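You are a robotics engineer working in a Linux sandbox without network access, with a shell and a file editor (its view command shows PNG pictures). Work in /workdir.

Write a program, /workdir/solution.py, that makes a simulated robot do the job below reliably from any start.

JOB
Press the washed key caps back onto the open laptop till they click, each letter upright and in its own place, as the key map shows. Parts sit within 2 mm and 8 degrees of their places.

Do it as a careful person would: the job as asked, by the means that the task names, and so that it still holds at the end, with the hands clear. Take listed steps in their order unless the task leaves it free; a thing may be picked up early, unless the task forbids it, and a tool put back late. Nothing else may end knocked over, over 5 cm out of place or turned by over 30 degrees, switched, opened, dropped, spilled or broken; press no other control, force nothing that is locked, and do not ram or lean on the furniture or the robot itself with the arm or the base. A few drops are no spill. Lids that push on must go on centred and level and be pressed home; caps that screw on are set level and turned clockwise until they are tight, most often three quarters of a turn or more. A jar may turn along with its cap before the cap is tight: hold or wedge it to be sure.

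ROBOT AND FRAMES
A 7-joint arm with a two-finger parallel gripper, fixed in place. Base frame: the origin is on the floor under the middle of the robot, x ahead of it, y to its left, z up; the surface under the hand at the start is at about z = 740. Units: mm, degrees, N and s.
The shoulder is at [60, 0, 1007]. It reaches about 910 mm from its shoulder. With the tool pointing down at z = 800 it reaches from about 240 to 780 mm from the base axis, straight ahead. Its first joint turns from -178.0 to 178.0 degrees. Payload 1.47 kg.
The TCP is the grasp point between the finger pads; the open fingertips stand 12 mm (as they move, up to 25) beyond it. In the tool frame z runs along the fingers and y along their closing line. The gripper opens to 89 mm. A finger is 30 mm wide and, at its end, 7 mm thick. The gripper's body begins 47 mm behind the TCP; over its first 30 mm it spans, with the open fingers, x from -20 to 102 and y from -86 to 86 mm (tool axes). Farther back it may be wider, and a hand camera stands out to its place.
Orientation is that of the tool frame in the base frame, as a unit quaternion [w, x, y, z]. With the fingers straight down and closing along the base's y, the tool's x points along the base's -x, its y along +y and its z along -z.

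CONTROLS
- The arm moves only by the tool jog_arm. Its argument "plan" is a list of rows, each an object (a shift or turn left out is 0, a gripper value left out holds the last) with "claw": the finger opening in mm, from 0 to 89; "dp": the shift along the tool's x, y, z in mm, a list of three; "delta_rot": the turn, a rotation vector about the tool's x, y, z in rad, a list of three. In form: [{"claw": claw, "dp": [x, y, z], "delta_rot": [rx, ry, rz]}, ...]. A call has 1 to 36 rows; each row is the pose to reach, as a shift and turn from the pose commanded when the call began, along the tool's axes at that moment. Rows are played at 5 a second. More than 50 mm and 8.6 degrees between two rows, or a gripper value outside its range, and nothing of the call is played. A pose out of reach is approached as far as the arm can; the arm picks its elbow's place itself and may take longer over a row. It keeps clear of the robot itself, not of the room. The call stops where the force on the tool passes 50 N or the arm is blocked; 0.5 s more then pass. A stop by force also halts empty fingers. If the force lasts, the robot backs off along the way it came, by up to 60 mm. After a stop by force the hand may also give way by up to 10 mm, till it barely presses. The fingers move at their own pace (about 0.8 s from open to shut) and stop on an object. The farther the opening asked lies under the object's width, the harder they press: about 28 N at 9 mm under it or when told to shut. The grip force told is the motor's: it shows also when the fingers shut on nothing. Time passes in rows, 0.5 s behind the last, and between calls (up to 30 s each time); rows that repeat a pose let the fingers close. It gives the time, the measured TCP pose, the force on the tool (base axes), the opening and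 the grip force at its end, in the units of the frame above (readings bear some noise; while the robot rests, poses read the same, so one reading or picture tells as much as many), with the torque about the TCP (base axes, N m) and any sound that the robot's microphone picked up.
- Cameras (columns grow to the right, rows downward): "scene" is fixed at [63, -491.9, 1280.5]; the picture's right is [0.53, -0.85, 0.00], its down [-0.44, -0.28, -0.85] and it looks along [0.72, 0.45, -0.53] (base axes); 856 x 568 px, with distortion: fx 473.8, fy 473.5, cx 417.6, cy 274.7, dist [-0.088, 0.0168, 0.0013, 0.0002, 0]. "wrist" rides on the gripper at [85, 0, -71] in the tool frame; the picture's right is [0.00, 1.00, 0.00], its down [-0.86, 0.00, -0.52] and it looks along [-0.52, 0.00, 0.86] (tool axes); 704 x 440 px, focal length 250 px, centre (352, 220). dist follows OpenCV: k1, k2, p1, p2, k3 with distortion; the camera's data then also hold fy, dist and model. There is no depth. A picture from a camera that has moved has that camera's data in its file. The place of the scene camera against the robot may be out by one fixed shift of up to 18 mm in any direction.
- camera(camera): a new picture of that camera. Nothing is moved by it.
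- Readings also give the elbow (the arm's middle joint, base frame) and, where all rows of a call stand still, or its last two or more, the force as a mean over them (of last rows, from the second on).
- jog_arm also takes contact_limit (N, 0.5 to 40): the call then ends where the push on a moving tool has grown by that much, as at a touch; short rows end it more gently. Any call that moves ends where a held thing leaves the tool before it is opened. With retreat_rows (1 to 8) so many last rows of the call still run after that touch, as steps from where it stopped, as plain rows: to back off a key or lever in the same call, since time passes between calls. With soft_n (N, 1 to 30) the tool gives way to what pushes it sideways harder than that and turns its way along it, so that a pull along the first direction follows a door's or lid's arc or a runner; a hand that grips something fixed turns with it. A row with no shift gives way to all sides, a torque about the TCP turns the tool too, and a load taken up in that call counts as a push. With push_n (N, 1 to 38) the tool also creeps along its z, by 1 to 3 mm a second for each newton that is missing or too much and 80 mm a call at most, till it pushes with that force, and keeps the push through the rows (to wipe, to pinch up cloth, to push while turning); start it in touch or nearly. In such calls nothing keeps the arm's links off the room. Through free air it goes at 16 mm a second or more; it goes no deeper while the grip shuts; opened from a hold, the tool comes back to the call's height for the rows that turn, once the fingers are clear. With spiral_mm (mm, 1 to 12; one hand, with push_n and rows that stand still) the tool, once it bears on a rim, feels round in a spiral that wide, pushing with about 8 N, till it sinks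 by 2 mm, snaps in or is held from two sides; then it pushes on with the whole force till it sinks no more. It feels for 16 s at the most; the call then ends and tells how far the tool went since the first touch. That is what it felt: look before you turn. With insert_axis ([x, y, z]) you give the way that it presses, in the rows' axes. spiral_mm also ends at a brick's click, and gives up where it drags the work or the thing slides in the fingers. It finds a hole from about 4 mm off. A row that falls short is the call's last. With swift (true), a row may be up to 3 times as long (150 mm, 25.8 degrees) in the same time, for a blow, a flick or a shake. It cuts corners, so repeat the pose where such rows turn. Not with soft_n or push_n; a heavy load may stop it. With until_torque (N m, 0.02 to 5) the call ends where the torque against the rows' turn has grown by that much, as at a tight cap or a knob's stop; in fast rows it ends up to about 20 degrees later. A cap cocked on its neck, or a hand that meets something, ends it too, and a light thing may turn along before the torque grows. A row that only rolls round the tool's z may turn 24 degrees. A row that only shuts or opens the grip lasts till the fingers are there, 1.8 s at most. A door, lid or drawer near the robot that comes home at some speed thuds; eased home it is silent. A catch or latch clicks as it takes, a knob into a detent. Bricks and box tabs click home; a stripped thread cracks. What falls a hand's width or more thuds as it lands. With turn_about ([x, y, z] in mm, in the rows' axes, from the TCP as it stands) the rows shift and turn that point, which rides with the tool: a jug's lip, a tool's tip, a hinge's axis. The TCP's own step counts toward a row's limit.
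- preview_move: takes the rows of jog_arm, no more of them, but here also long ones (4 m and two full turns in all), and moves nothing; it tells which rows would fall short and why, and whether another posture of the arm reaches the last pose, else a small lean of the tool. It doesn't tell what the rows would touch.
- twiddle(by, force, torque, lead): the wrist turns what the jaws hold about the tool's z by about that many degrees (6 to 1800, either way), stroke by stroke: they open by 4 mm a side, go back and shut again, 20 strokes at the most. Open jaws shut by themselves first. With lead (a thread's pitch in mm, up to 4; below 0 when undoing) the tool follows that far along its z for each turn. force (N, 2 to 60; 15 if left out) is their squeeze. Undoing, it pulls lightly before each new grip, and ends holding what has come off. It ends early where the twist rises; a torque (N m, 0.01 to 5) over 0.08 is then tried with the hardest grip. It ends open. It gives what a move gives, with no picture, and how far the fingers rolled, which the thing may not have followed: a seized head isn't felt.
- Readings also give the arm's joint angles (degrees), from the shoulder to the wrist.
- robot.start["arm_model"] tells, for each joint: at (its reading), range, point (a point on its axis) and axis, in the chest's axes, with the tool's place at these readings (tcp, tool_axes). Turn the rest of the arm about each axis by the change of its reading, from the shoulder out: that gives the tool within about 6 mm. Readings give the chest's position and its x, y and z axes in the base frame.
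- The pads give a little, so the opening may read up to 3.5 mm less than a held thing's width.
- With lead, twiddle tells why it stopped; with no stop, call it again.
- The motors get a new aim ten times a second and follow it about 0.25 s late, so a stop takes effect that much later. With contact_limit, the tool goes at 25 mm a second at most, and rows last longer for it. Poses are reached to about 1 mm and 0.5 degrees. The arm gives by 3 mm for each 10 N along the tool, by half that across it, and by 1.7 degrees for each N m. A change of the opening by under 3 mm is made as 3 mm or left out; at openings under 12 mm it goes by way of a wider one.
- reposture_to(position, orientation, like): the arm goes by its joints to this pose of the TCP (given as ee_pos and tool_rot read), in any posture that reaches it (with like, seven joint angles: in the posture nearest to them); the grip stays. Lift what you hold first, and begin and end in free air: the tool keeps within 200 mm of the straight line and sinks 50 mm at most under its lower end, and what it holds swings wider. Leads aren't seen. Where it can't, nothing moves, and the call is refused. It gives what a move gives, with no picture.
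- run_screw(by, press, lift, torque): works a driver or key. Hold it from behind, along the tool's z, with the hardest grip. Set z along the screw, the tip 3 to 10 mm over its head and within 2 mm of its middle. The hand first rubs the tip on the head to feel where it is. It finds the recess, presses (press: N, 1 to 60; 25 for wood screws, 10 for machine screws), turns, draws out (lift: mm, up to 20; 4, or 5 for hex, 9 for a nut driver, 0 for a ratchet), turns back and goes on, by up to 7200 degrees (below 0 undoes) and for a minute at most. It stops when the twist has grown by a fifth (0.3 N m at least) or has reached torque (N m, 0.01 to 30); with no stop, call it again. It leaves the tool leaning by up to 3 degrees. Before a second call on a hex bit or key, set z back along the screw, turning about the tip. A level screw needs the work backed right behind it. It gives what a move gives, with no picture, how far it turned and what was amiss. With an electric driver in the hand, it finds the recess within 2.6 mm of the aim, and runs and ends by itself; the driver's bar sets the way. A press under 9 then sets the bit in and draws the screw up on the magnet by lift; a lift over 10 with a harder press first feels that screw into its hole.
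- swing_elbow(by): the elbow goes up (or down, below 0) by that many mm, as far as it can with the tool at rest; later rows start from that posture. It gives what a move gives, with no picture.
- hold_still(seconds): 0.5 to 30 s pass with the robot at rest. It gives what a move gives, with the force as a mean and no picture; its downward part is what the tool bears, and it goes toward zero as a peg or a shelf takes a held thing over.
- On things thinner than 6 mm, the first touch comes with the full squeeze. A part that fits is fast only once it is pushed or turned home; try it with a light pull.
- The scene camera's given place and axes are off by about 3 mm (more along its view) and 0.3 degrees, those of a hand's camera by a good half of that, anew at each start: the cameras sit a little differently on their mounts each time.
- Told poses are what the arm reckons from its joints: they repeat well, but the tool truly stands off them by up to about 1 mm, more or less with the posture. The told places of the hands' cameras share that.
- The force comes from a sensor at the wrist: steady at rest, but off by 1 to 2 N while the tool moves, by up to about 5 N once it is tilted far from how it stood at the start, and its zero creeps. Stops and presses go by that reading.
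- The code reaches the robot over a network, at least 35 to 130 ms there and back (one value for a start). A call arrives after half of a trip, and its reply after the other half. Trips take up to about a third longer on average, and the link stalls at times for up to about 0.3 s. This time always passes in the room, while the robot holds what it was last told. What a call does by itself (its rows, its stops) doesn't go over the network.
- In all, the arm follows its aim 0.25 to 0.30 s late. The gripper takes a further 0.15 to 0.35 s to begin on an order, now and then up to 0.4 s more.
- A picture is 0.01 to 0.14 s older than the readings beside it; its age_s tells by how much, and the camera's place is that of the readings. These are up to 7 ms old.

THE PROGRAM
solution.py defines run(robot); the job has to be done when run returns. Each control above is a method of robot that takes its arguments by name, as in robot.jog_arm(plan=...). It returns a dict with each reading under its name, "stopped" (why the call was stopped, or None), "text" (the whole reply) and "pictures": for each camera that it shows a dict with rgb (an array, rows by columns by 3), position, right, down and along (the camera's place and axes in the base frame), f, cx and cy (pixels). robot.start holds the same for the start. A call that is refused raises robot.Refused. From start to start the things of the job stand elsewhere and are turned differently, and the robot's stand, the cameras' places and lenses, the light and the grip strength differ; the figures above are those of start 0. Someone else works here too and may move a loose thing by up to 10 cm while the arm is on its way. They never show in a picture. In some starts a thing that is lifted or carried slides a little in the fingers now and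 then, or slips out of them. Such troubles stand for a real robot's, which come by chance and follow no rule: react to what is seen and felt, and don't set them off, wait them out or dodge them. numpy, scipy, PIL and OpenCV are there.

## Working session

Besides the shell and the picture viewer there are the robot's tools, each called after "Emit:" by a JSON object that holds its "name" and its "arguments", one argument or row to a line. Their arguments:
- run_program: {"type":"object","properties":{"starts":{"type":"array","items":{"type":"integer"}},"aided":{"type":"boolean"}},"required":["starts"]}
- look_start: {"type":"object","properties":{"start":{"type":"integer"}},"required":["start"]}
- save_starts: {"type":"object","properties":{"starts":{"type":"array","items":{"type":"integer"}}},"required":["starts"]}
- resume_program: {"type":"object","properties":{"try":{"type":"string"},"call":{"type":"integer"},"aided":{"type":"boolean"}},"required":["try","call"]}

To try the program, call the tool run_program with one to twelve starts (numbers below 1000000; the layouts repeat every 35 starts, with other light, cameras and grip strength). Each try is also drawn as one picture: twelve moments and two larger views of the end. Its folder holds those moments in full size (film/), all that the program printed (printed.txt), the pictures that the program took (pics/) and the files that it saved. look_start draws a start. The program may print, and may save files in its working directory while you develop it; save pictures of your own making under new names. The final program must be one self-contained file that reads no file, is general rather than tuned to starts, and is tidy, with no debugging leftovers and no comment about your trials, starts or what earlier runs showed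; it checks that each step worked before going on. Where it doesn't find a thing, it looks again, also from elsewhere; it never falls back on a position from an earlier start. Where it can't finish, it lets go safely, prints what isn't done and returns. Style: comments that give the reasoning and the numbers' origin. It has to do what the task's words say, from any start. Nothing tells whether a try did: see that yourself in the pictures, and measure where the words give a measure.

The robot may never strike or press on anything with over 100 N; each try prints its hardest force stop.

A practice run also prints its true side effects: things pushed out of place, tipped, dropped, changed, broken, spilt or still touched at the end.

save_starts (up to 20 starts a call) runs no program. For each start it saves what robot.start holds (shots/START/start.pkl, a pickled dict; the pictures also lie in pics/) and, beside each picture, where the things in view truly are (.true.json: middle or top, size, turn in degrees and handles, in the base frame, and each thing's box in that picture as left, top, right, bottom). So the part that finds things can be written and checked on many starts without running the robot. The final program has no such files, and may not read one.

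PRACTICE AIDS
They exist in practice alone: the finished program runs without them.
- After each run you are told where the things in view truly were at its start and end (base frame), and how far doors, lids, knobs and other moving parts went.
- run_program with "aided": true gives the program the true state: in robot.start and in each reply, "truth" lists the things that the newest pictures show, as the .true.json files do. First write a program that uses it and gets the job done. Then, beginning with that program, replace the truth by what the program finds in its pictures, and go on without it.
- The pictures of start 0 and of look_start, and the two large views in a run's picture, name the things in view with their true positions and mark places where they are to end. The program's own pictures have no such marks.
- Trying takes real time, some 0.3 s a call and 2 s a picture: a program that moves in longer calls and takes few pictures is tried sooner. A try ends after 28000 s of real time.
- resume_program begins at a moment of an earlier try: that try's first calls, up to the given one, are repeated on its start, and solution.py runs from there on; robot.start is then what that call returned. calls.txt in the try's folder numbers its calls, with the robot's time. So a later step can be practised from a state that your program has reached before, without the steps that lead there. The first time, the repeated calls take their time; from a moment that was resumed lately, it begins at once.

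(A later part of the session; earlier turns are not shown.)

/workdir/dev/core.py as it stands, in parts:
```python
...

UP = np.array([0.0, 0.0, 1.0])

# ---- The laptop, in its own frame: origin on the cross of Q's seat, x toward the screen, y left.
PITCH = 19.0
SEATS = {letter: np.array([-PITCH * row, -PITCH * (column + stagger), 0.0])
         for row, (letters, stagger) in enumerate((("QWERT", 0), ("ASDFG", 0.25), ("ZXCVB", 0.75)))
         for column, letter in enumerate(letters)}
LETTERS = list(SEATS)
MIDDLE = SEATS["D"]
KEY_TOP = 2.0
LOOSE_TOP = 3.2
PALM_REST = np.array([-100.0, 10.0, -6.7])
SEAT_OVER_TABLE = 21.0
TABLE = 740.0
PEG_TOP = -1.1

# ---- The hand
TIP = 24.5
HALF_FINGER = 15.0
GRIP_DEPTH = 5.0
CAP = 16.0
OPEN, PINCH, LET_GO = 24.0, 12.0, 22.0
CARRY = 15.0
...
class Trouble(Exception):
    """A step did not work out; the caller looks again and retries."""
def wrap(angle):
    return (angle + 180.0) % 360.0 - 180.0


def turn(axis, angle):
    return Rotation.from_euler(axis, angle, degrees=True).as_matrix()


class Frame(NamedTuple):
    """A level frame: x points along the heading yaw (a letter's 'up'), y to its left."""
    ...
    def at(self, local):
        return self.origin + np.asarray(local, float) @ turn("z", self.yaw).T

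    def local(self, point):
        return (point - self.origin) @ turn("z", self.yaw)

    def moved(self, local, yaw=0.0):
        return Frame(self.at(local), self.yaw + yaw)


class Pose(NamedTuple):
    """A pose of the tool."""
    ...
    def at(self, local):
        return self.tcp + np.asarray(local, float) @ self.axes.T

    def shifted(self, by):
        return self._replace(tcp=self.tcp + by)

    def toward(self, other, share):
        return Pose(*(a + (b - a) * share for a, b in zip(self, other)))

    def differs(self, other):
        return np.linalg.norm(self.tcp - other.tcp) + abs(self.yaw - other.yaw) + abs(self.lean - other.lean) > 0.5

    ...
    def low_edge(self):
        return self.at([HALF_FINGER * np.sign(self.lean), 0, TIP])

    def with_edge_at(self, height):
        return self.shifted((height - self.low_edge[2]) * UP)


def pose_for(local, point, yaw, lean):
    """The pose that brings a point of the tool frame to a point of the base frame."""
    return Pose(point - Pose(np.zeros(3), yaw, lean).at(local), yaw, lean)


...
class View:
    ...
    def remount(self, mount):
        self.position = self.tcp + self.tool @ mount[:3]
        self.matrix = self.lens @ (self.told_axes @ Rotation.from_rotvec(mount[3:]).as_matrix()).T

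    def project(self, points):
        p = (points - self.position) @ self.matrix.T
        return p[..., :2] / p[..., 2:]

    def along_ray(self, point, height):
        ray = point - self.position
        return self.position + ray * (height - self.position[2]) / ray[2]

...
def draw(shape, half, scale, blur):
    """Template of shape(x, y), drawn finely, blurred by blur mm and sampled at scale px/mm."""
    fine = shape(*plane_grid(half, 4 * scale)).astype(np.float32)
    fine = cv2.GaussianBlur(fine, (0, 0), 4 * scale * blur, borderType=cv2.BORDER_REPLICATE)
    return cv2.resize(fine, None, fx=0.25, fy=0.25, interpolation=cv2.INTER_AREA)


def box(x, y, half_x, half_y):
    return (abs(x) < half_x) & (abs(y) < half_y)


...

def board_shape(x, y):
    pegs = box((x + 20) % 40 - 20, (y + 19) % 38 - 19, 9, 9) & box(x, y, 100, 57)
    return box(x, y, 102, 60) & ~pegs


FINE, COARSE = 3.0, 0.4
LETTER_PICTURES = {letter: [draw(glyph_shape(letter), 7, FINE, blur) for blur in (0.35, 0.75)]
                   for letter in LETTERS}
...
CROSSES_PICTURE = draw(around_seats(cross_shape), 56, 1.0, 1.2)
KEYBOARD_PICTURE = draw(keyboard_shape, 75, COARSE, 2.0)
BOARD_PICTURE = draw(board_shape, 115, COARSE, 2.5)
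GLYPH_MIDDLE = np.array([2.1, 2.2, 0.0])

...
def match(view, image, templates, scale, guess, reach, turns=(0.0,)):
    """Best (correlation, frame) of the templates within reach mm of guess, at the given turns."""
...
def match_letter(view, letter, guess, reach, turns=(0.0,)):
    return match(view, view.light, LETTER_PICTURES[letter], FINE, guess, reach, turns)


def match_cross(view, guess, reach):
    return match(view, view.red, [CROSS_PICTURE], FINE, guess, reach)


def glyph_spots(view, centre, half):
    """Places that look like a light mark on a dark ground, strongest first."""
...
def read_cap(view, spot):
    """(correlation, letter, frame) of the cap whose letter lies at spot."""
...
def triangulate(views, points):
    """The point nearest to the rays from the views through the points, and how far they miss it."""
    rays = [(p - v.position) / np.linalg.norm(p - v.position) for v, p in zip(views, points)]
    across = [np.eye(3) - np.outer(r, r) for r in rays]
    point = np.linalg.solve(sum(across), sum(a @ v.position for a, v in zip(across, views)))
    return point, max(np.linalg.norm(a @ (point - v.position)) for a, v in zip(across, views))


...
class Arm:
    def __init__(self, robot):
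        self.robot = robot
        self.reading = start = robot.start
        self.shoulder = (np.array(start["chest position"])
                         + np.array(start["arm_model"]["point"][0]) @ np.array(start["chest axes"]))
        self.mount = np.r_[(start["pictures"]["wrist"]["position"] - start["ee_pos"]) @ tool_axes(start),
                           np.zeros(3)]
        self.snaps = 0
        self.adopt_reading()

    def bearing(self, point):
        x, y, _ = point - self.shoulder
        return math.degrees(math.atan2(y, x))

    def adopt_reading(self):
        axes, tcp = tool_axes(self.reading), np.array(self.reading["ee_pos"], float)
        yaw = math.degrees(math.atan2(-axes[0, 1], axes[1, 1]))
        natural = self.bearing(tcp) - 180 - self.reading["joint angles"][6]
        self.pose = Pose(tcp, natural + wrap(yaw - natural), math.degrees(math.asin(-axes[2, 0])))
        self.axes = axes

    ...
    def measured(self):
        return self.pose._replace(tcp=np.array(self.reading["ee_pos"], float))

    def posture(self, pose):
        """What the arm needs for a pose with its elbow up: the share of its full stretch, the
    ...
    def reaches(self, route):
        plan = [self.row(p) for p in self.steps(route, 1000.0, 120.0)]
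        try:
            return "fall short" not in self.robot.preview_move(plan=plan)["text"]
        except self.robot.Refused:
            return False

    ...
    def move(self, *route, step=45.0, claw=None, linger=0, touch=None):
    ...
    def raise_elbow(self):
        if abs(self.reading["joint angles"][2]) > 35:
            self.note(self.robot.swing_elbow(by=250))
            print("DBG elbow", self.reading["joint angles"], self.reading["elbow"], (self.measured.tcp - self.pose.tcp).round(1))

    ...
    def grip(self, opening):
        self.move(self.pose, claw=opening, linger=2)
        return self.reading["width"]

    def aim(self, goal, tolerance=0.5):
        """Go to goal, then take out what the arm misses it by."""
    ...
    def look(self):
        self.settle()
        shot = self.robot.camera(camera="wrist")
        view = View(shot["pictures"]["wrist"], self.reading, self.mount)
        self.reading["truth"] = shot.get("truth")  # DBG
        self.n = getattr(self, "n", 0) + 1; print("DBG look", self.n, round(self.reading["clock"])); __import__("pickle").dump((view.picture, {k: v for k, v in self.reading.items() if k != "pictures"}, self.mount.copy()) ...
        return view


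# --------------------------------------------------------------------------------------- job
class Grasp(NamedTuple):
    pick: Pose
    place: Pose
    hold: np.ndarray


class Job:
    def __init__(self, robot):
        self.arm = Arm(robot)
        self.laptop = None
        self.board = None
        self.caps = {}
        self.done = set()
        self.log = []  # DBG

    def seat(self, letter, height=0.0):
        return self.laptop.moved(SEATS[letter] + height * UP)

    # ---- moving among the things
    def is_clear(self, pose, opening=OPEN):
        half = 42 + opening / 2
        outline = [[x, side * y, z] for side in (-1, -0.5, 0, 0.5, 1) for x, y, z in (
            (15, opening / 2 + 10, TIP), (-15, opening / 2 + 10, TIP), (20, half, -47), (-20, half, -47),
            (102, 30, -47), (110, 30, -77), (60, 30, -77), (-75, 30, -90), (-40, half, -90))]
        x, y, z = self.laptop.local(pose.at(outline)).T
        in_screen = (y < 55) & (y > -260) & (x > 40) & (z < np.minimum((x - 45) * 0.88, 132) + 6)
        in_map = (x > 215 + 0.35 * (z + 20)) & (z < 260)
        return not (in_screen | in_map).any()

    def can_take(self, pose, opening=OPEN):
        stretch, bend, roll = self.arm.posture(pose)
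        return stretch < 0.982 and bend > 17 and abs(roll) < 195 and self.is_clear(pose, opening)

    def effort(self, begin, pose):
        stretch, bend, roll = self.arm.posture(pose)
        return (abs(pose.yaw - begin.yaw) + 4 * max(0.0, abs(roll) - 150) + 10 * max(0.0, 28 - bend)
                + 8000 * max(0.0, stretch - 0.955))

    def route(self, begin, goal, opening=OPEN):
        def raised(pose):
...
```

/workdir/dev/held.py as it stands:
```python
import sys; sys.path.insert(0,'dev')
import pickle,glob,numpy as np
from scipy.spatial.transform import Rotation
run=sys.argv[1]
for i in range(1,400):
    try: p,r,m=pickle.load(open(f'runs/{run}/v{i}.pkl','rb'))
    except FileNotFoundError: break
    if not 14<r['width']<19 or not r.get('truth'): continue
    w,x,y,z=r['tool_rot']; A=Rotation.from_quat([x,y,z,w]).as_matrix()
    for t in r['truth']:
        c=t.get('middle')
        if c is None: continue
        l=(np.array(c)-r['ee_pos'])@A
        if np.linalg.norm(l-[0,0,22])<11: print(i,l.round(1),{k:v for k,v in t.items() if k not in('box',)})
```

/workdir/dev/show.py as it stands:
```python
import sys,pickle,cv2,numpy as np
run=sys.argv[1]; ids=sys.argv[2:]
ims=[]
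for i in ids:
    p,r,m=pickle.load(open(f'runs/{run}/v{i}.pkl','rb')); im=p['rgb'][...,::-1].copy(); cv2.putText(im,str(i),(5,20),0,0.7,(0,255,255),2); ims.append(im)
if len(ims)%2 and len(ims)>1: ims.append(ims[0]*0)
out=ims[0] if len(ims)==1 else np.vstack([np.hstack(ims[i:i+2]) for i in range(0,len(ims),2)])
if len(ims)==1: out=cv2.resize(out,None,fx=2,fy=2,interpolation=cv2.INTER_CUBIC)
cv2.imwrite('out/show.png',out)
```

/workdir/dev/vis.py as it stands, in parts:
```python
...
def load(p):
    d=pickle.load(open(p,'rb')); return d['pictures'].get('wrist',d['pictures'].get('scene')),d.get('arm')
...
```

```bash
cd /workdir; python3 - <<'E'
import pickle
for i in (5,11,12):
    p,r,m=pickle.load(open(f'runs/011_start4/v{i}.pkl','rb')); print(r['width'],r.keys()); print(str(r['truth'])[:900])
E
ls runs/011_start4/pics | head -8; ls runs/011_start4 | head -30 | tr '\n' ' '
```

```text
88.9 dict_keys(['stopped', 'text', 'clock', 'ee_pos', 'tool_rot', 'wrist_force', 'mean force', 'moment', 'width', 'gripper_force', 'joint angles', 'elbow', 'chest position', 'chest axes', 'truth'])
[{'name': 'key cap', 'centre': [552.0, 121.0, 757.0], 'size': [16.0, 16.0, 6.0], 'yaw': -100.0, 'tilt': 0, 'foot_top_z': [754.0, 760.0]}, {'name': 'key cap', 'centre': [506.0, 91.0, 757.0], 'size': [16.0, 16.0, 6.0], 'yaw': -100.0, 'tilt': 0, 'foot_top_z': [754.0, 760.0]}, {'name': 'key cap', 'centre': [545.0, 84.0, 757.0], 'size': [16.0, 16.0, 6.0], 'yaw': -100.0, 'tilt': 0, 'foot_top_z': [754.0, 760.0]}, {'name': 'key cap', 'centre': [617.0, 32.0, 757.0], 'size': [16.0, 16.0, 6.0], 'yaw': -10.0, 'tilt': 0, 'foot_top_z': [754.0, 760.0]}, {'name': 'key cap', 'centre': [624.0, 70.0, 757.0], 'size': [16.0, 16.0, 6.0], 'yaw': -100.0, 'tilt': 0, 'foot_top_z': [754.0, 760.0]}, {'name': 'key cap',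 'centre': [670.0, 100.0, 757.0], 'size': [16.0, 16.0, 6.0], 'yaw': -100.0, 'tilt': 0, 'foot_top_z': [754.0, 760.0]}, {'name': 'key cap', 'centre': [631.0, 107.0, 757.0], 'size': [16.0, 16.0, 6.0], 'y
16.3 dict_keys(['stopped', 'text', 'clock', 'ee_pos', 'tool_rot', 'wrist_force', 'mean force', 'moment', 'width', 'gripper_force', 'joint angles', 'elbow', 'chest position', 'chest axes', 'truth'])
[{'name': 'key cap', 'centre': [582.0, -125.0, 773.0], 'size': [16.0, 16.0, 6.0], 'yaw': -91.0, 'tilt': 0, 'foot_top_z': [770.0, 776.0]}, {'name': 'key cap', 'centre': [506.0, 91.0, 757.0], 'size': [16.0, 16.0, 6.0], 'yaw': -100.0, 'tilt': 0, 'foot_top_z': [754.0, 760.0]}, {'name': 'key cap', 'centre': [545.0, 84.0, 757.0], 'size': [16.0, 16.0, 6.0], 'yaw': -100.0, 'tilt': 0, 'foot_top_z': [754.0, 760.0]}, {'name': 'key cap', 'centre': [617.0, 32.0, 757.0], 'size': [16.0, 16.0, 6.0], 'yaw': -10.0, 'tilt': 0, 'foot_top_z': [754.0, 760.0]}, {'name': 'key cap', 'centre': [624.0, 70.0, 757.0], 'size': [16.0, 16.0, 6.0], 'yaw': -100.0, 'tilt': 0, 'foot_top_z': [754.0, 760.0]}, {'name': 'key cap', 'centre': [670.0, 100.0, 757.0], 'size': [16.0, 16.0, 6.0], 'yaw': -100.0, 'tilt': 0, 'foot_top_z': [754.0, 760.0]}, {'name': 'key cap', 'centre': [631.0, 107.0, 757.0], 'size': [16.0, 16.0, 6.0], 'y
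22.0 dict_keys(['stopped', 'text', 'clock', 'ee_pos', 'tool_rot', 'wrist_force', 'mean force', 'moment', 'width', 'gripper_force', 'joint angles', 'elbow', 'chest position', 'chest axes', 'truth'])
[{'name': 'key cap', 'centre': [582.0, -125.0, 761.0], 'size': [16.0, 16.0, 6.0], 'yaw': -91.0, 'tilt': 0, 'foot_top_z': [758.0, 764.0]}, {'name': 'key cap', 'centre': [506.0, 91.0, 757.0], 'size': [16.0, 16.0, 6.0], 'yaw': -100.0, 'tilt': 0, 'foot_top_z': [754.0, 760.0]}, {'name': 'key cap', 'centre': [545.0, 84.0, 757.0], 'size': [16.0, 16.0, 6.0], 'yaw': -100.0, 'tilt': 0, 'foot_top_z': [754.0, 760.0]}, {'name': 'key cap', 'centre': [617.0, 32.0, 757.0], 'size': [16.0, 16.0, 6.0], 'yaw': -10.0, 'tilt': 0, 'foot_top_z': [754.0, 760.0]}, {'name': 'key cap', 'centre': [624.0, 70.0, 757.0], 'size': [16.0, 16.0, 6.0], 'yaw': -100.0, 'tilt': 0, 'foot_top_z': [754.0, 760.0]}, {'name': 'key cap', 'centre': [670.0, 100.0, 757.0], 'size': [16.0, 16.0, 6.0], 'yaw': -100.0, 'tilt': 0, 'foot_top_z': [754.0, 760.0]}, {'name': 'key cap', 'centre': [631.0, 107.0, 757.0], 'size': [16.0, 16.0, 6.0], 'y
000_scene.json
000_scene.png
000_wrist.json
000_wrist.png
005_wrist.json
005_wrist.png
009_wrist.json
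009_wrist.png
calls.txt film film.png pics printed.txt solution.py v1.pkl v10.pkl v11.pkl v12.pkl v13.pkl v14.pkl v15.pkl v16.pkl v17.pkl v18.pkl v19.pkl v2.pkl v20.pkl v21.pkl v22.pkl v23.pkl v24.pkl v25.pkl v26.pkl v27.pkl v28.pkl v29.pkl v3.pkl v30.pkl 
```

```bash
cd /workdir; sed -i "s/t.get('middle')/t.get('centre')/; s/{k:v for k,v in t.items() if k not in('box',)}/t['yaw'],t['tilt']/" dev/held.py; for r in 011_start4 011_start1 011_start2; do python3 dev/held.py $r | tr '\n' ';'; echo; done
```

```text
11 [ 0.5  0.3 22.4] -91.0 0;14 [-0.3 -0.2 22. ] -90.0 0;17 [-0.6 -0.4 24.8] -90.0 0;20 [ 0.7 -0.3 23.3] -90.0 1;23 [ 1.4  0.1 23.3] -90.0 0;31 [ 0.6  0.3 23. ] -90.0 1;34 [ 0.5 -0.3 23.4] -90.0 1;37 [ 0.7 -0.1 22.8] -90.0 0;40 [ 1.5 -0.3 24.5] -90.0 0;43 [-0.3 -0.2 22.9] -90.0 0;51 [ 0.3  0.2 23.4] -90.0 1;54 [ 0.5  0.4 24.3] -90.0 0;
11 [-0.4 -0.3 23.7] -90.0 0;14 [-0.7 -0.3 22.4] -90.0 1;17 [ 0.6 -0.3 22.3] -90.0 1;20 [-0.3  0.4 22.9] -91.0 0;23 [-0.   1.  22.3] -90.0 1;26 [ 0.2  0.8 23.2] -90.0 1;29 [ 0.   0.5 23.3] -90.0 0;32 [-0.8  0.3 22.5] -89.0 1;35 [ 0.5  0.2 22.5] -90.0 1;38 [ 0.6  0.2 22.6] -90.0 1;41 [ 0.   0.5 23.5] -90.0 1;44 [-0.1  0.4 24.5] -90.0 0;52 [ 0.1  0.6 24. ] -90.0 2;55 [-0.8 -0.5 23.5] -90.0 1;68 [-0.8 -0.4 23.3] -90.0 1;
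11 [ 0.5 -0.2 24. ] -90.0 1;14 [ 0.1 -0.1 23.6] -90.0 1;17 [-0.4  0.1 23.8] -90.0 0;20 [ 1.   0.5 22.7] -90.0 0;23 [-0.5  0.1 24.2] -90.0 0;26 [-0.2 -0.1 23.5] -90.0 0;29 [-0.1 -0.1 23.4] -90.0 0;32 [-0.3 -0.5 23.2] -90.0 0;35 [-0.  -0.1 22.7] -90.0 0;38 [ 0.2  0.  22.4] -90.0 1;41 [ 1.2  0.1 22.5] -91.0 0;55 [ 0.5  0.6 23.7] -89.0 0;58 [-0.3  0.2 23.4] -90.0 0;61 [ 1.3 -0.4 23.4] -90.0 1;70 [-0.2 -0.1 22.3] -90.0 1;
```

```bash
cd /workdir; grep -A4 "seated Q" runs/011_start2/printed.txt | head -6 | cut -c1-200; grep -h "press" runs/011_start*/printed.txt runs/010_start*/printed.txt | awk '{print $3,$4,$NF}' | sort | uniq -c; sed -n 30,62p runs/011_start2/calls.txt | tr '\n' ';'
```

```text
DBG seated Q 0.912 [0.32 0.49 0.  ] 1.7
DBG press 9.0 0 [1.13 0.23 1.25] [0.0, 0.4, 0.5] None
DBG grasp W -167 -180 0.0 [ 0.54 30.36 -8.41] [  0.79  46.32 -14.15]
DBG look 13 77
DBG hover 0.893 [ 0.47 -0.01  0.  ] 1.1 [17.3, 9.9, -12.4, 138.0, 4.0, 32.6, -11.2]
--
      1 9.0 0 None
    115 9.0 1 snap
30 33.9 s hold_still;31 33.9 s camera;32 34.1 s preview_move;33 35.1 s jog_arm;34 36.2 s hold_still;35 36.2 s camera;36 38.8 s preview_move;37 39.9 s jog_arm;38 41.0 s hold_still;39 41.0 s camera;40 41.2 s preview_move;41 42.2 s jog_arm;42 43.3 s hold_still;43 43.4 s camera;44 46.7 s preview_move;45 48.5 s jog_arm;46 49.6 s hold_still;47 49.6 s camera;48 50.9 s jog_arm;49 52.5 s jog_arm;50 54.1 s jog_arm;51 55.2 s jog_arm;52 57.8 s jog_arm;53 58.9 s hold_still;54 58.9 s camera;55 60.0 s jog_arm;56 61.0 s jog_arm;57 62.0 s jog_arm;58 63.6 s jog_arm;59 65.4 s jog_arm;60 66.4 s jog_arm;61 67.5 s hold_still;62 67.6 s camera;
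```

```bash
cd /workdir; cp dev/core.py dev/core_v1.py; python3 - <<'E'
s=open('dev/core.py').read()
a=s.index("# --------------------------------------------------------------------------------------- job")
head=s[:a]
head=head.replace('print("DBG elbow"','DBG("elbow"').replace('print("DBG look"','DBG("look"')
head=head.replace('UP = np.array([0.0, 0.0, 1.0])\n','UP = np.array([0.0, 0.0, 1.0])\nDBG = lambda *a: print(*a, file=open("log.txt", "a"))  # DBG\n')
head=head.replace('''def board_shape(x, y):
    pegs = box((x + 20) % 40 - 20, (y + 19) % 38 - 19, 9, 9) & box(x, y, 100, 57)
    return box(x, y, 102, 60) & ~pegs


''','').replace("BOARD_PICTURE = draw(board_shape, 115, COARSE, 2.5)\n","")
head=head.replace("for blur in (0.35, 0.75)]","for blur in (0.4, 0.7, 1.0)]")
head=head.replace("SEAT_OVER_TABLE = 21.0\n","SEAT_OVER_TABLE = 20.6\n")
job='''# --------------------------------------------------------------------------------------- job
class Grasp(NamedTuple):
    pick: Pose
    place: Pose
    hold: np.ndarray


def windings(pose):
    return [pose._replace(yaw=wrap(pose.yaw) + n) for n in (-720, -360, 0, 360)]


class Job:
    def __init__(self, robot):
        self.arm = Arm(robot)
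        self.laptop = None
        self.caps = {}
        self.done = set()

    def seat(self, letter, height=0.0):
        return self.laptop.moved(SEATS[letter] + height * UP)

    # ---- moving among the things
    def is_clear(self, pose, opening):
        half = 42 + opening / 2
        outline = [[x, side * y, z] for side in (-1, -0.5, 0, 0.5, 1) for x, y, z in (
            (15, opening / 2 + 10, TIP), (-15, opening / 2 + 10, TIP), (20, half, -47), (-20, half, -47),
            (102, 30, -47), (110, 30, -77), (60, 30, -77), (-75, 30, -90), (-40, half, -90))]
        x, y, z = self.laptop.local(pose.at(outline)).T
        in_screen = (y < 55) & (y > -260) & (x > 40) & (z < np.minimum((x - 45) * 0.88, 132) + 6)
        in_map = (x > 215 + 0.35 * (z + 20)) & (z < 260)
        return not (in_screen | in_map).any()

    def can_take(self, pose, opening=OPEN):
        stretch, bend, roll = self.arm.posture(pose)
        return stretch < 0.982 and bend > 17 and abs(roll) < 195 and self.is_clear(pose, opening)

    def effort(self, begin, pose):
        stretch, bend, roll = self.arm.posture(pose)
        return (abs(pose.yaw - begin.yaw) + 4 * max(0.0, abs(roll) - 150) + 10 * max(0.0, 28 - bend)
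                + 8000 * max(0.0, stretch - 0.955))

    def route(self, begin, goal, opening=OPEN):
        def raised(pose):
            return pose.with_edge_at(max(pose.low_edge[2], self.laptop.origin[2] + CARRY))

        def drawn_back(pose):
            beyond = max(0.0, self.laptop.local(pose.low_edge)[0] + 20)
            return pose.shifted(-beyond * turn("z", self.laptop.yaw)[:, 0])

        def upright(pose):
            return raised(pose._replace(lean=0.0))
        first, last = raised(begin), raised(goal)
        near = drawn_back(first), drawn_back(last)
        for between in ([], [upright(first), upright(last)], near, [near[0], *map(upright, near), near[1]]):
            stops = [first, *between, last]
            if all(self.can_take(a.toward(b, share), opening) for a, b in zip(stops, stops[1:])
                   for share in np.linspace(0.1, 0.9, 9) if a.differs(b)):
                break
        return [p for p, before in zip(stops, [begin] + stops) if p.differs(before) and p.differs(goal)] + [goal]

    def go_to_any(self, poses, opening, linger=0):
        """poses: (extra cost, pose)"""
        arm = self.arm
        arm.raise_elbow()
        ways = [(cost + self.effort(arm.pose, p), p) for cost, pose in poses for p in windings(pose)
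                if self.can_take(p, opening)]
        for _, pose in sorted(ways, key=lambda way: way[0])[:12]:
            route = self.route(arm.pose, pose, max(opening, arm.reading["width"]))
            if arm.reaches(route):
                return arm.move(*route, claw=opening, linger=linger)
        raise Trouble("no posture reaches the place")

    def look_down_on(self, point, sides, height):
        poses = []
        for side in sides:
            yaw = self.laptop.yaw + side
            for lean in (-20.0, -10.0, 0.0, 10.0):
                for back in range(0, 181, 30):
                    over = Frame(point + height * UP, self.arm.bearing(point)).at([-back, 0, 0])
                    eye = Frame(over, yaw).at([-height * math.tan(math.radians(15 + lean)), 0, 0])
                    pose = pose_for(self.arm.mount[:3], eye, yaw, lean)
                    if pose.low_edge[2] > self.laptop.origin[2] + CARRY:
                        poses.append((5 * (lean + 20) + 4 * back, pose))
        self.go_to_any(poses, WIDE)
        return self.arm.look()

    # ---- the laptop
    def overviews(self):
        arm = self.arm
        yield View(arm.robot.start["pictures"]["wrist"], arm.robot.start, arm.mount)
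        arm.return_to_start()
        high = arm.pose.shifted(max(0.0, TABLE + 350 - arm.pose.tcp[2]) * UP)
        arm.move(high)
        for angle in (-25.0, -50.0, 25.0):
            arm.move(Pose(Frame(arm.shoulder, angle).at(high.tcp - arm.shoulder), high.yaw + angle, 0.0))
            yield arm.look()
            arm.move(high)

    def crosses(self, view):
        _, middle = match(view, view.red, [CROSSES_PICTURE], 1.0, self.laptop.moved(MIDDLE), 30,
                          np.arange(-9.0, 10, 1.5))
        laptop = middle.moved(-MIDDLE)
        fits = {k: match_cross(view, laptop.moved(s), 5) for k, s in SEATS.items()}
        return laptop, {k: view.project(frame.origin) for k, (score, frame) in fits.items() if score > 0.7}

    def fit_laptop(self, sightings, height_error):
        told, first = self.arm.mount, self.laptop

        def errors(p):
            laptop, mount, out = first.moved(p[:3], p[3]), told + p[4:10], []
            for (view, pixels), slip in zip(sightings, p[10:].reshape(-1, 3)):
                view.remount(mount)
                seats = laptop.at([SEATS[k] for k in pixels]) + slip
                out.append((view.project(seats) - list(pixels.values())).ravel() / 0.15)
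            return np.concatenate(out + [p[2:3] / height_error, p[4:7] / 2.0, p[7:10] / 0.003, p[10:] / 0.2])
        fit = least_squares(errors, np.zeros(10 + 3 * len(sightings)), loss="soft_l1", x_scale="jac")
        DBG("fit", np.round(fit.x[:10], 3).tolist(), np.sqrt(np.mean(fit.fun ** 2)).round(2))
        return first.moved(fit.x[:3], fit.x[3]), told + fit.x[4:10]

    def find_laptop(self):
        arm = self.arm
        for view in self.overviews():
            ahead = Frame(np.r_[view.tcp[:2], TABLE + SEAT_OVER_TABLE], arm.bearing(view.tcp)).moved([150, 0, 0])
            score, middle = match(view, view.grey, [KEYBOARD_PICTURE], COARSE, ahead, 650,
                                  np.arange(-90.0, 90, 4))
            DBG("keyboard", score, middle)
            if score < 0.45:
                continue
            if abs(wrap(middle.yaw - arm.bearing(middle.origin))) > 90:
                middle = middle._replace(yaw=middle.yaw + 180)
            self.laptop = middle._replace(yaw=wrap(middle.yaw)).moved(-MIDDLE)
            view = self.look_down_on(middle.origin, (90, 180, 270), 170.0)
            self.laptop, pixels = self.crosses(view)
            DBG("crosses", len(pixels))
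            if len(pixels) >= 12:
                self.laptop, _ = self.fit_laptop([(view, pixels)], 20.0)
                return
        raise Trouble("the keyboard's bare seats are not to be seen")

    def calibrate(self):
        arm, rest = self.arm, self.laptop.at(PALM_REST)
        self.go_to_any([(0, pose_for([0, 0, TIP], rest + 10 * UP, self.laptop.yaw + side, 0.0))
                        for side in (90, 180, 270)], CAP, linger=3)
        if not arm.move(arm.pose.shifted(-20 * UP), step=0.7, touch=2.0):
            raise Trouble("the palm rest is not where the pictures put it")
        arm.move(arm.pose.shifted(-1.0 * UP), linger=1)
        DBG("touch error", arm.measured.low_edge[2] - rest[2], arm.reading["wrist_force"])
        self.laptop = self.laptop.moved((arm.measured.low_edge[2] - rest[2]) * UP)
        arm.move(arm.pose.shifted(25 * UP), step=12.0)

        sightings = []
        for side in (270, 180, 90) if arm.posture(arm.pose).roll < 0 else (90, 180, 270):
            view = self.look_down_on(self.laptop.at(MIDDLE), [side + 0], 135.0)
            pixels = self.crosses(view)[1]
            if len(pixels) >= 8:
                sightings.append((view, pixels))
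        DBG("seen", [len(p) for _, p in sightings])
        if len(sightings) < 2:
            raise Trouble("too few seats seen to measure the keyboard")
        self.laptop, arm.mount = self.fit_laptop(sightings, 0.1)
        DBG(self.laptop)

    def laptop_in(self, view):
        """The laptop's frame as this view has it."""
        shifts = []
        for letter in LETTERS:
            if letter in self.done:
                guess = self.seat(letter, KEY_TOP)
                score, frame = match_letter(view, letter, guess, 3)
            else:
                guess = self.seat(letter)
                score, frame = match_cross(view, guess, 3)
            if score > 0.8:
                shifts.append(frame.origin - guess.origin)
        DBG("marks", len(shifts), np.median(shifts, 0).round(2) if shifts else None, np.std(shifts, 0).round(2) if shifts else None)
        shift = np.median(shifts, 0) if len(shifts) >= 2 else np.zeros(3)
        return Frame(self.laptop.origin + shift, self.laptop.yaw)

    # ---- the caps
    def may_be_cap(self, top):
        x, y, z = local = self.laptop.local(top)
        if not (-165 < x < 50 and -256 < y < 56):
            return -18 < z < 8
        if -68 < x < 30 and -240 < y < 40 and z < KEY_TOP + 3:
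            return any(np.linalg.norm((local - SEATS[k])[:2]) < 8 for k in LETTERS if k not in self.done)
        return -4 < z < 13

    def survey(self, station):
        """Read the caps round a point and measure them from two places."""
        arm, point = self.arm, self.laptop.at([*station, PEG_TOP])
        one = self.look_down_on(point, (90, 270), 160.0)
        arm.move(arm.pose.shifted(-55 * turn("z", self.laptop.yaw)[:, 0]))
        two = arm.look()
        found = {}
        for first, second in ((one, two), (two, one)):
            for spot in glyph_spots(first, point, 110):
                score, letter, frame = read_cap(first, spot)
                if score < 0.88 or letter in self.done or score < found.get(letter, (0,))[0]:
                    continue
                again, other = max((match_letter(second, letter, frame._replace(origin=first.along_ray(frame.origin, z)), 2)
                                    for z in point[2] + np.arange(-18, 14, 4)), key=lambda fit: fit[0])
                top, miss = triangulate([first, second], [frame.origin, other.origin])
                DBG("  read", letter, round(score, 3), round(again, 3), round(miss, 2), self.laptop.local(top).round(1), self.may_be_cap(top))
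                if again > 0.85 and miss < 1.0 and self.may_be_cap(top):
                    if abs(top[2] - point[2]) < 2.0:
                        top = (frame.origin + second.along_ray(other.origin, point[2])) / 2
                    found[letter] = score, Frame(top, frame.yaw)
        for letter, (score, frame) in found.items():
            if score > self.caps.get(letter, (0,))[0]:
                DBG("cap", letter, round(score, 3), frame.origin.round(1), round(wrap(frame.yaw), 1))
                self.caps[letter] = score, frame

    def search(self):
        self.caps.clear()
        for station in STATIONS:
            self.survey(station)
            if len(self.caps) + len(self.done) == len(LETTERS):
                return

    def plan_grasp(self, letter, cap):
        arm, ways = self.arm, []
        for lean in (0.0, 8.0, -8.0, 12.0, -12.0, 15.0, -15.0):
            hold = np.array([(HALF_FINGER - CAP / 2) * np.sign(lean), 0, TIP - GRIP_DEPTH])
            for side in (0, 90, 180, 270):
                picks, places = ([p for p in windings(pose_for(hold, frame.origin, frame.yaw + side, lean))
                                  if self.can_take(p)] for frame in (cap, self.seat(letter, 8)))
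                ways += [(12 * abs(lean) + 0.5 * self.effort(arm.pose, a) + self.effort(a, b), Grasp(a, b, hold))
                         for a in picks for b in places]
        for _, grasp in sorted(ways, key=lambda way: way[0])[:12]:
            if arm.reaches(self.route(arm.pose, grasp.pick) + self.route(grasp.pick, grasp.place)):
                return grasp
        raise Trouble("no grasp reaches both the cap and its seat")

    def pick(self, letter):
        arm, (_, cap) = self.arm, self.caps.pop(letter)
        arm.raise_elbow()
        grasp = self.plan_grasp(letter, cap)
        DBG("grasp", letter, round(grasp.pick.yaw), round(grasp.place.yaw), grasp.pick.lean, np.round(arm.posture(grasp.pick), 2), np.round(arm.posture(grasp.place), 2))
        arm.move(*self.route(arm.pose, grasp.pick.with_edge_at(cap.origin[2] + 8), arm.reading["width"]), claw=OPEN)
        view = arm.look()
        fits = {k: match_letter(view, k, cap, 4, np.arange(-8.0, 9, 4)) for k in LETTERS}
        score, seen = fits[letter]
        DBG("hover", round(score, 3), "rival", round(max(f[0] for k, f in fits.items() if k != letter), 3), cap.local(seen.origin).round(2), round(seen.yaw - cap.yaw, 1), arm.reading["joint angles"])
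        if (score < max(0.65, max(fit[0] for fit in fits.values()) - 0.02)
                or np.linalg.norm(seen.origin - cap.origin) > 3.0):
            raise Trouble("the cap is not where it was")
        goal = grasp.pick.shifted(seen.origin - cap.origin)
        arm.aim(goal.with_edge_at(cap.origin[2] + 2), tolerance=0.8)
        if arm.move(arm.pose.shifted((goal.tcp[2] - arm.measured.tcp[2]) * UP), step=2.0, touch=4.0, linger=1):
            DBG("met", arm.measured.tcp[2] - goal.tcp[2])
            if arm.measured.tcp[2] > goal.tcp[2] + 2.0:
                raise Trouble("the fingers met something beside the cap")
            arm.move(arm.pose.shifted(0.7 * UP), linger=1)
        width = arm.grip(PINCH)
        hold = (seen.origin - arm.measured.tcp) @ arm.axes
        DBG("grip", width, arm.reading["gripper_force"], hold.round(2), arm.reading["wrist_force"])
        arm.move(arm.pose.shifted(8 * UP), step=3.0)
        if abs(arm.reading["width"] - CAP) > 2:
            raise Trouble("the cap is not in the fingers")
        return grasp._replace(hold=hold * [1, 0, 1])

    def place(self, letter, grasp):
        arm = self.arm
        floor = self.laptop.origin[2] + KEY_TOP + 0.8
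        arm.move(*self.route(arm.pose, grasp.place.with_edge_at(floor + 7)), step=30.0)
        view = arm.look()
        expected = Frame(arm.measured.at(grasp.hold), self.laptop.yaw)
        score, cap = match_letter(view, letter, expected, 5, np.arange(-8.0, 9, 4))
        DBG("held", round(score, 3), ((cap.origin - expected.origin) @ arm.axes).round(2), round(cap.yaw - expected.yaw, 1), arm.reading["width"], arm.reading["joint angles"])
        if score < 0.65 or abs(arm.reading["width"] - CAP) > 2:
            raise Trouble("the cap has left the fingers")
        centre = (cap.origin + expected.origin) / 2
        goal = arm.measured.shifted((self.laptop_in(view).at(SEATS[letter]) - centre) * [1, 1, 0])
        arm.aim(goal.with_edge_at(floor + 3.5))
        touched = arm.move(arm.pose.shifted((floor - arm.measured.low_edge[2]) * UP), step=1.0, touch=3.0, linger=1)
        DBG("set", touched, (arm.measured.tcp - goal.with_edge_at(floor).tcp).round(2), arm.reading["wrist_force"])
        arm.grip(LET_GO)
        arm.move(arm.pose.shifted(12 * UP), step=6.0)

    def lies_on_seat(self, letter, view, laptop, height):
        seat = laptop.moved(SEATS[letter] + height * UP)
        score, cap = match_letter(view, letter, seat, 4, np.arange(-12.0, 13, 4))
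        DBG("seated", letter, round(score, 3), seat.local(cap.origin).round(2), round(cap.yaw - seat.yaw, 1))
        return score > 0.7 and np.linalg.norm(cap.origin - seat.origin) < 1.8

    def press(self, letter, snaps):
        arm, over = self.arm, self.seat(letter, LOOSE_TOP + 9).origin
        self.go_to_any([(0, pose_for([HALF_FINGER * np.sign(lean), 0, TIP], over, arm.pose.yaw + a, lean))
                        for lean in (15.0, -15.0) for a in (0, 30, -30, 60, -60, 90, -90)], 0.0, linger=1)
        arm.move(arm.pose.shifted(over - arm.measured.low_edge - 7 * UP), step=4.0)
        for force in (9.0, 16.0, 26.0):
            top = arm.pose
            arm.move(top.shifted(-(6 + force) * UP), step=0.9, touch=force)
            DBG("press", force, arm.snaps - snaps, self.seat(letter).local(arm.measured.low_edge).round(2), arm.reading["wrist_force"], arm.reading.get("heard"))
            arm.move(top)
            if arm.snaps > snaps:
                return
        raise Trouble("the cap did not click")

    def fit(self, letter):
        grasp = self.pick(letter)
        snaps = self.arm.snaps
        self.place(letter, grasp)
        view = self.arm.look()
        if not self.lies_on_seat(letter, view, self.laptop_in(view), LOOSE_TOP):
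            raise Trouble("the cap does not lie on its seat")
        self.press(letter, snaps)
        self.done.add(letter)

    def run(self):
        self.find_laptop()
        self.calibrate()
        for _ in range(4):
            if len(self.done) == len(LETTERS):
                break
            self.search()
            for letter in LETTERS:
                if letter in self.caps:
                    try:
                        self.fit(letter)
                    except Trouble as trouble:
                        print(f"{letter}: {trouble}")
                        DBG(f"TROUBLE {letter}: {trouble}")
                        self.arm.grip(OPEN)
                        self.arm.move(self.arm.pose.shifted(20 * UP))
        view = self.look_down_on(self.laptop.at(MIDDLE), (90, 180, 270), 150.0)
        laptop = self.laptop_in(view)
        good = [k for k in LETTERS if self.lies_on_seat(k, view, laptop, KEY_TOP) and k in self.done]
        print("done:", "".join(good), len(good))


def run(robot):
    Job(robot).run()
'''
head=head.replace("OPEN, PINCH, LET_GO = 24.0, 12.0, 22.0","WIDE, OPEN, PINCH, LET_GO = 89.0, 24.0, 12.0, 22.0")
head=head.replace("PEG_TOP = -1.1\n","PEG_TOP = -1.1\nSTATIONS = [(-60, 140), (-60, 220), (110, 220), (110, 140), (-170, 180), (-60, 40), (-30, -50)]\n")
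head=head.replace('''        self.adopt_reading()

    def bearing''','''        self.adopt_reading()
        self.home = self.pose

    def return_to_start(self):
        self.move(self.home)

    def bearing''')
open('dev/core.py','w').write(head+job)
E
cp dev/core.py solution.py; python3 -c "import solution"
```

```text
(no output)
```

Emit:
{"name": "run_program", "arguments": {
  "starts": [6,7,8,21],
  "aided": true
}}

```text
start 6: the program ran to its end; ended at 695 s after 549 calls; force stops 0; side effects: none; picture: runs/012_start6/film.png
truly, at the start (base frame, mm): key cap middle [647.0, 74.0, 757.0], turned -98.0 degrees; key cap middle [602.0, 42.0, 757.0], turned -98.0 degrees; key cap middle [642.0, 37.0, 757.0], turned -98.0 degrees; key cap middle [716.0, -12.0, 757.0], turned -8.0 degrees; key cap middle [721.0, 26.0, 757.0], turned -98.0 degrees; key cap middle [766.0, 58.0, 757.0], turned -98.0 degrees; key cap middle [726.0, 64.0, 757.0], turned -98.0 degrees; key cap middle [637.0, -1.0, 757.0], turned -98.0 degrees; key cap middle [681.0, 31.0, 757.0], turned -8.0 degrees; key cap middle [687.0, 69.0, 757.0], turned -98.0 degrees; key cap middle [597.0, 5.0, 757.0], turned -98.0 degrees; key cap middle [761.0, 21.0, 757.0], turned 172.0 degrees; key cap middle [607.0, 80.0, 757.0], turned -8.0 degrees; key cap middle [676.0, -6.0, 757.0], turned 172.0 degrees; key cap middle [756.0, -17.0, 757.0], turned -98.0 degrees; white drying board middle [681.0, 31.0, 749.0], turned -98.0 degrees
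truly, at the end (base frame, mm): key cap middle [782.0, -125.0, 760.0], turned -93.0 degrees; key cap middle [782.0, -144.0, 760.0], turned -89.0 degrees; key cap middle [782.0, -163.0, 760.0], turned -89.0 degrees; key cap middle [782.0, -182.0, 760.0], turned -90.0 degrees; key cap middle [782.0, -201.0, 760.0], turned -90.0 degrees; key cap middle [763.0, -130.0, 760.0], turned -90.0 degrees; key cap middle [763.0, -149.0, 760.0], turned -89.0 degrees; key cap middle [763.0, -168.0, 760.0], turned -90.0 degrees; key cap middle [763.0, -187.0, 760.0], turned -90.0 degrees; key cap middle [763.0, -206.0, 760.0], turned -90.0 degrees; key cap middle [744.0, -140.0, 760.0], turned -91.0 degrees; key cap middle [744.0, -159.0, 760.0], turned -90.0 degrees; key cap middle [630.0, 16.0, 749.0], turned -23.0 degrees; key cap middle [744.0, -197.0, 760.0], turned -91.0 degrees; key cap middle [744.0, -216.0, 760.0], turned -91.0 degrees; open laptop middle [801.0, -225.0, 814.0], turned -90.0 degrees
C: the arm stopped short (stopped in row 6: the held thing left the tool; the commanded pose is now the measured one)
done: QWERTASDFGZXVB 14

start 7: the program ran to its end; ended at 531 s after 409 calls; force stops 0; side effects: none; picture: runs/012_start7/film.png
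truly, at the start (base frame, mm): key cap middle [679.0, 35.0, 757.0], turned -92.0 degrees; key cap middle [638.0, -2.0, 757.0], turned -92.0 degrees; key cap middle [678.0, -3.0, 757.0], turned -92.0 degrees; key cap middle [756.0, -44.0, 757.0], turned -2.0 degrees; key cap middle [758.0, -6.0, 757.0], turned -92.0 degrees; key cap middle [799.0, 30.0, 757.0], turned -92.0 degrees; key cap middle [759.0, 32.0, 757.0], turned -92.0 degrees; key cap middle [676.0, -41.0, 757.0], turned -92.0 degrees; key cap middle [718.0, -5.0, 757.0], turned -2.0 degrees; key cap middle [719.0, 33.0, 757.0], turned -92.0 degrees; key cap middle [636.0, -40.0, 757.0], turned -92.0 degrees; key cap middle [797.0, -8.0, 757.0], turned 178.0 degrees; key cap middle [639.0, 36.0, 757.0], turned -2.0 degrees; key cap middle [716.0, -43.0, 757.0], turned 178.0 degrees; key cap middle [796.0, -45.0, 757.0], turned -92.0 degrees
truly, at the end (base frame, mm): key cap middle [632.0, -175.0, 760.0], turned -89.0 degrees; key cap middle [632.0, -194.0, 760.0], turned -90.0 degrees; key cap middle [632.0, -213.0, 760.0], turned -91.0 degrees; key cap middle [632.0, -232.0, 760.0], turned -90.0 degrees; key cap middle [632.0, -251.0, 760.0], turned -91.0 degrees; key cap middle [613.0, -180.0, 760.0], turned -88.0 degrees; key cap middle [613.0, -199.0, 760.0], turned -89.0 degrees; key cap middle [613.0, -218.0, 760.0], turned -90.0 degrees; key cap middle [613.0, -237.0, 760.0], turned -91.0 degrees; key cap middle [613.0, -256.0, 760.0], turned -90.0 degrees; key cap middle [594.0, -190.0, 760.0], turned -88.0 degrees; key cap middle [594.0, -209.0, 760.0], turned -90.0 degrees; key cap middle [594.0, -228.0, 760.0], turned -89.0 degrees; key cap middle [594.0, -247.0, 760.0], turned -89.0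 degrees; key cap middle [594.0, -266.0, 760.0], turned -91.0 degrees; open laptop middle [651.0, -275.0, 814.0], turned -90.0 degrees
done: QWERTASDFGZXCVB 15

start 8: the program ran to its end; ended at 567 s after 431 calls; force stops 0; side effects: none; picture: runs/012_start8/film.png
truly, at the start (base frame, mm): key cap middle [705.0, 59.0, 757.0], turned -114.0 degrees; key cap middle [653.0, 40.0, 757.0], turned -114.0 degrees; key cap middle [690.0, 24.0, 757.0], turned -114.0 degrees; key cap middle [748.0, -43.0, 757.0], turned -24.0 degrees; key cap middle [763.0, -8.0, 757.0], turned -114.0 degrees; key cap middle [815.0, 11.0, 757.0], turned -114.0 degrees; key cap middle [779.0, 27.0, 757.0], turned -114.0 degrees; key cap middle [675.0, -11.0, 757.0], turned -114.0 degrees; key cap middle [727.0, 8.0, 757.0], turned -24.0 degrees; key cap middle [742.0, 43.0, 757.0], turned -114.0 degrees; key cap middle [638.0, 5.0, 757.0], turned -114.0 degrees; key cap middle [800.0, -24.0, 757.0], turned 156.0 degrees; key cap middle [669.0, 75.0, 757.0], turned -24.0 degrees; key cap middle [711.0, -27.0, 757.0], turned 156.0 degrees; key cap middle [785.0, -59.0, 757.0], turned -114.0 degrees; open laptop middle [701.0, -275.0, 814.0], turned -90.0 degrees
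truly, at the end (base frame, mm): key cap middle [682.0, -175.0, 760.0], turned -90.0 degrees; key cap middle [682.0, -194.0, 760.0], turned -91.0 degrees; key cap middle [682.0, -213.0, 760.0], turned -90.0 degrees; key cap middle [682.0, -232.0, 760.0], turned -91.0 degrees; key cap middle [682.0, -251.0, 760.0], turned -89.0 degrees; key cap middle [663.0, -180.0, 760.0], turned -91.0 degrees; key cap middle [663.0, -199.0, 760.0], turned -90.0 degrees; key cap middle [663.0, -218.0, 760.0], turned -89.0 degrees; key cap middle [663.0, -237.0, 760.0], turned -90.0 degrees; key cap middle [663.0, -256.0, 760.0], turned -89.0 degrees; key cap middle [644.0, -190.0, 760.0], turned -90.0 degrees; key cap middle [644.0, -209.0, 760.0], turned -91.0 degrees; key cap middle [644.0, -228.0, 760.0], turned -90.0 degrees; key cap middle [644.0, -247.0, 760.0], turned -90.0 degrees; key cap middle [644.0, -266.0, 760.0], turned -91.0 degrees; open laptop middle [701.0, -275.0, 814.0], turned -90.0 degrees
X: no grasp reaches both the cap and its seat
done: QWERTASDFGZXCVB 15

start 21: the program ran to its end; ended at 514 s after 401 calls; force stops 0; side effects: none; picture: runs/012_start21/film.png
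truly, at the start (base frame, mm): key cap middle [430.0, 453.0, 757.0], turned -55.0 degrees; key cap middle [419.0, 399.0, 757.0], turned -55.0 degrees; key cap middle [452.0, 422.0, 757.0], turned -55.0 degrees; key cap middle [539.0, 437.0, 757.0], turned 35.0 degrees; key cap middle [517.0, 468.0, 757.0], turned -55.0 degrees; key cap middle [528.0, 523.0, 757.0], turned -55.0 degrees; key cap middle [495.0, 499.0, 757.0], turned -55.0 degrees; key cap middle [474.0, 391.0, 757.0], turned -55.0 degrees; key cap middle [485.0, 445.0, 757.0], turned 35.0 degrees; key cap middle [463.0, 476.0, 757.0], turned -55.0 degrees; key cap middle [441.0, 368.0, 757.0], turned -55.0 degrees; key cap middle [550.0, 492.0, 757.0], turned -145.0 degrees; key cap middle [397.0, 430.0, 757.0], turned 35.0 degrees; key cap middle [506.0, 414.0, 757.0], turned -145.0 degrees; key cap middle [572.0, 461.0, 757.0], turned -55.0 degrees; white drying board middle [485.0, 445.0, 749.0], turned -55.0 degrees
truly, at the end (base frame, mm): key cap middle [571.0, 252.0, 760.0], turned -46.0 degrees; key cap middle [584.0, 239.0, 760.0], turned -42.0 degrees; key cap middle [598.0, 226.0, 760.0], turned -45.0 degrees; key cap middle [611.0, 212.0, 760.0], turned -45.0 degrees; key cap middle [624.0, 199.0, 760.0], turned -45.0 degrees; key cap middle [561.0, 236.0, 760.0], turned -46.0 degrees; key cap middle [574.0, 222.0, 760.0], turned -45.0 degrees; key cap middle [588.0, 209.0, 760.0], turned -46.0 degrees; key cap middle [601.0, 195.0, 760.0], turned -44.0 degrees; key cap middle [614.0, 182.0, 760.0], turned -45.0 degrees; key cap middle [554.0, 216.0, 760.0], turned -45.0 degrees; key cap middle [567.0, 202.0, 760.0], turned -45.0 degrees; key cap middle [581.0, 189.0, 760.0],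 turned -45.0 degrees; key cap middle [594.0, 175.0, 760.0], turned -45.0 degrees; key cap middle [608.0, 162.0, 760.0], turned -42.0 degrees; open laptop middle [655.0, 195.0, 814.0], turned -45.0 degrees
done: QWERTASDFGZXCVB 15
```

```bash
cd /workdir; grep -n -A32 "grasp C" runs/012_start6/log.txt | cut -c1-170 | head -12; grep -n -A45 "TROUBLE" runs/012_start6/log.txt | tail -22 | cut -c1-150;  python3 - <<'E'
import pickle,glob
n=len(glob.glob('runs/012_start6/v*.pkl')); print(n)
for i in range(50,n+1):
    p,r,m=pickle.load(open(f'runs/012_start6/v{i}.pkl','rb'))
    print(i,r['ee_pos'],[ (t['centre'],t['yaw'],t['tilt']) for t in r['truth'] if t['name']=='key cap' and t['centre'][2]<755]) if i<62 else None
E
```

```text
250:grasp C -98 -180 -8.0 [  0.73  38.86 -84.42] [  0.93  51.39 -16.6 ]
251-look 51 439
252-hover 0.974 rival 0.836 [-0.27 -0.24  0.  ] 1.5 [-11.4, 29.7, 19.5, 109.8, -2.8, 40.3, -73.8]
253-grip 16.3 16.6 [-7.11 -0.65 19.72] [0.2, 0.1, 0.5]
254-TROUBLE C: the arm stopped short (stopped in row 6: the held thing left the tool; the commanded pose is now the measured one)
255-grasp V -277 -180 -8.0 [  0.84  51.47 105.34] [  0.94  52.62 -18.2 ]
256-look 52 456
257-hover 0.979 rival 0.819 [-0.31 -0.34  0.  ] 0.2 [21.1, 43.2, -25.2, 88.5, 11.4, 53.0, 92.4]
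258-grip 16.3 16.6 [-6.59  0.38 19.29] [0.4, 0.5, 0.4]
259-look 53 467
260-held 0.918 [-0.54  0.18 -0.08] 0.3 16.3 [-16.3, 55.2, -0.3, 63.7, 3.2, 53.4, -18.4]
261-marks 12 [-0.44  0.37  0.  ] [0.18 0.22 0.  ]
278-press 9.0 1 [ 0.53 -0.23  0.87] [-0.4, 0.3, 1.8] snap
279-look 58 519
280-look 59 522
281-look 60 526
282-look 61 528
283-look 62 533
284-look 63 536
285-look 64 540
286-look 65 542
287-look 66 545
288-look 67 549
289-elbow [47.2, 26.8, -28.9, 110.9, -7.8, 52.5, 115.1] [196.1, 109.9, 1247.9] [-0.1 -0.1 -0. ]
290-look 68 554
291-look 69 556
292-look 70 564
293-look 71 566
294-  read C 0.9 0.912 0.02 [   3.5 -112.7    3.1] False
295-  read C 0.912 0.901 0.02 [   3.7 -112.9    2.6] False
296-look 72 577
297-look 73 580
298-look 74 584
299-look 75 586
100
50 [745.0, -157.7, 801.1] []
51 [609.2, 85.9, 795.5] []
52 [675.9, -9.5, 795.7] [([630.0, 16.0, 749.0], -23.0, 180)]
53 [748.6, -195.8, 798.7] [([630.0, 16.0, 749.0], -23.0, 180)]
54 [748.5, -195.7, 803.6] [([630.0, 16.0, 749.0], -23.0, 180)]
55 [759.5, -16.4, 794.8] [([630.0, 16.0, 749.0], -23.0, 180)]
56 [748.8, -214.6, 797.4] [([630.0, 16.0, 749.0], -23.0, 180)]
57 [749.2, -213.8, 802.5] [([630.0, 16.0, 749.0], -23.0, 180)]
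58 [722.9, 85.5, 823.0] [([630.0, 16.0, 749.0], -23.0, 180)]
59 [667.7, 85.4, 823.0] [([630.0, 16.0, 749.0], -23.0, 180)]
60 [722.4, 153.9, 833.8] [([630.0, 16.0, 749.0], -23.0, 180)]
61 [667.3, 153.1, 833.6] [([630.0, 16.0, 749.0], -23.0, 180)]
```

```bash
cd /workdir; python3 dev/show.py 012_start6 58 59 52 55; sed -n '/^3[5-9][0-9] /p' runs/012_start6/calls.txt | head -0; grep -n "left the tool" -r runs/012_start6/calls.txt
```

```text
(no output)
```

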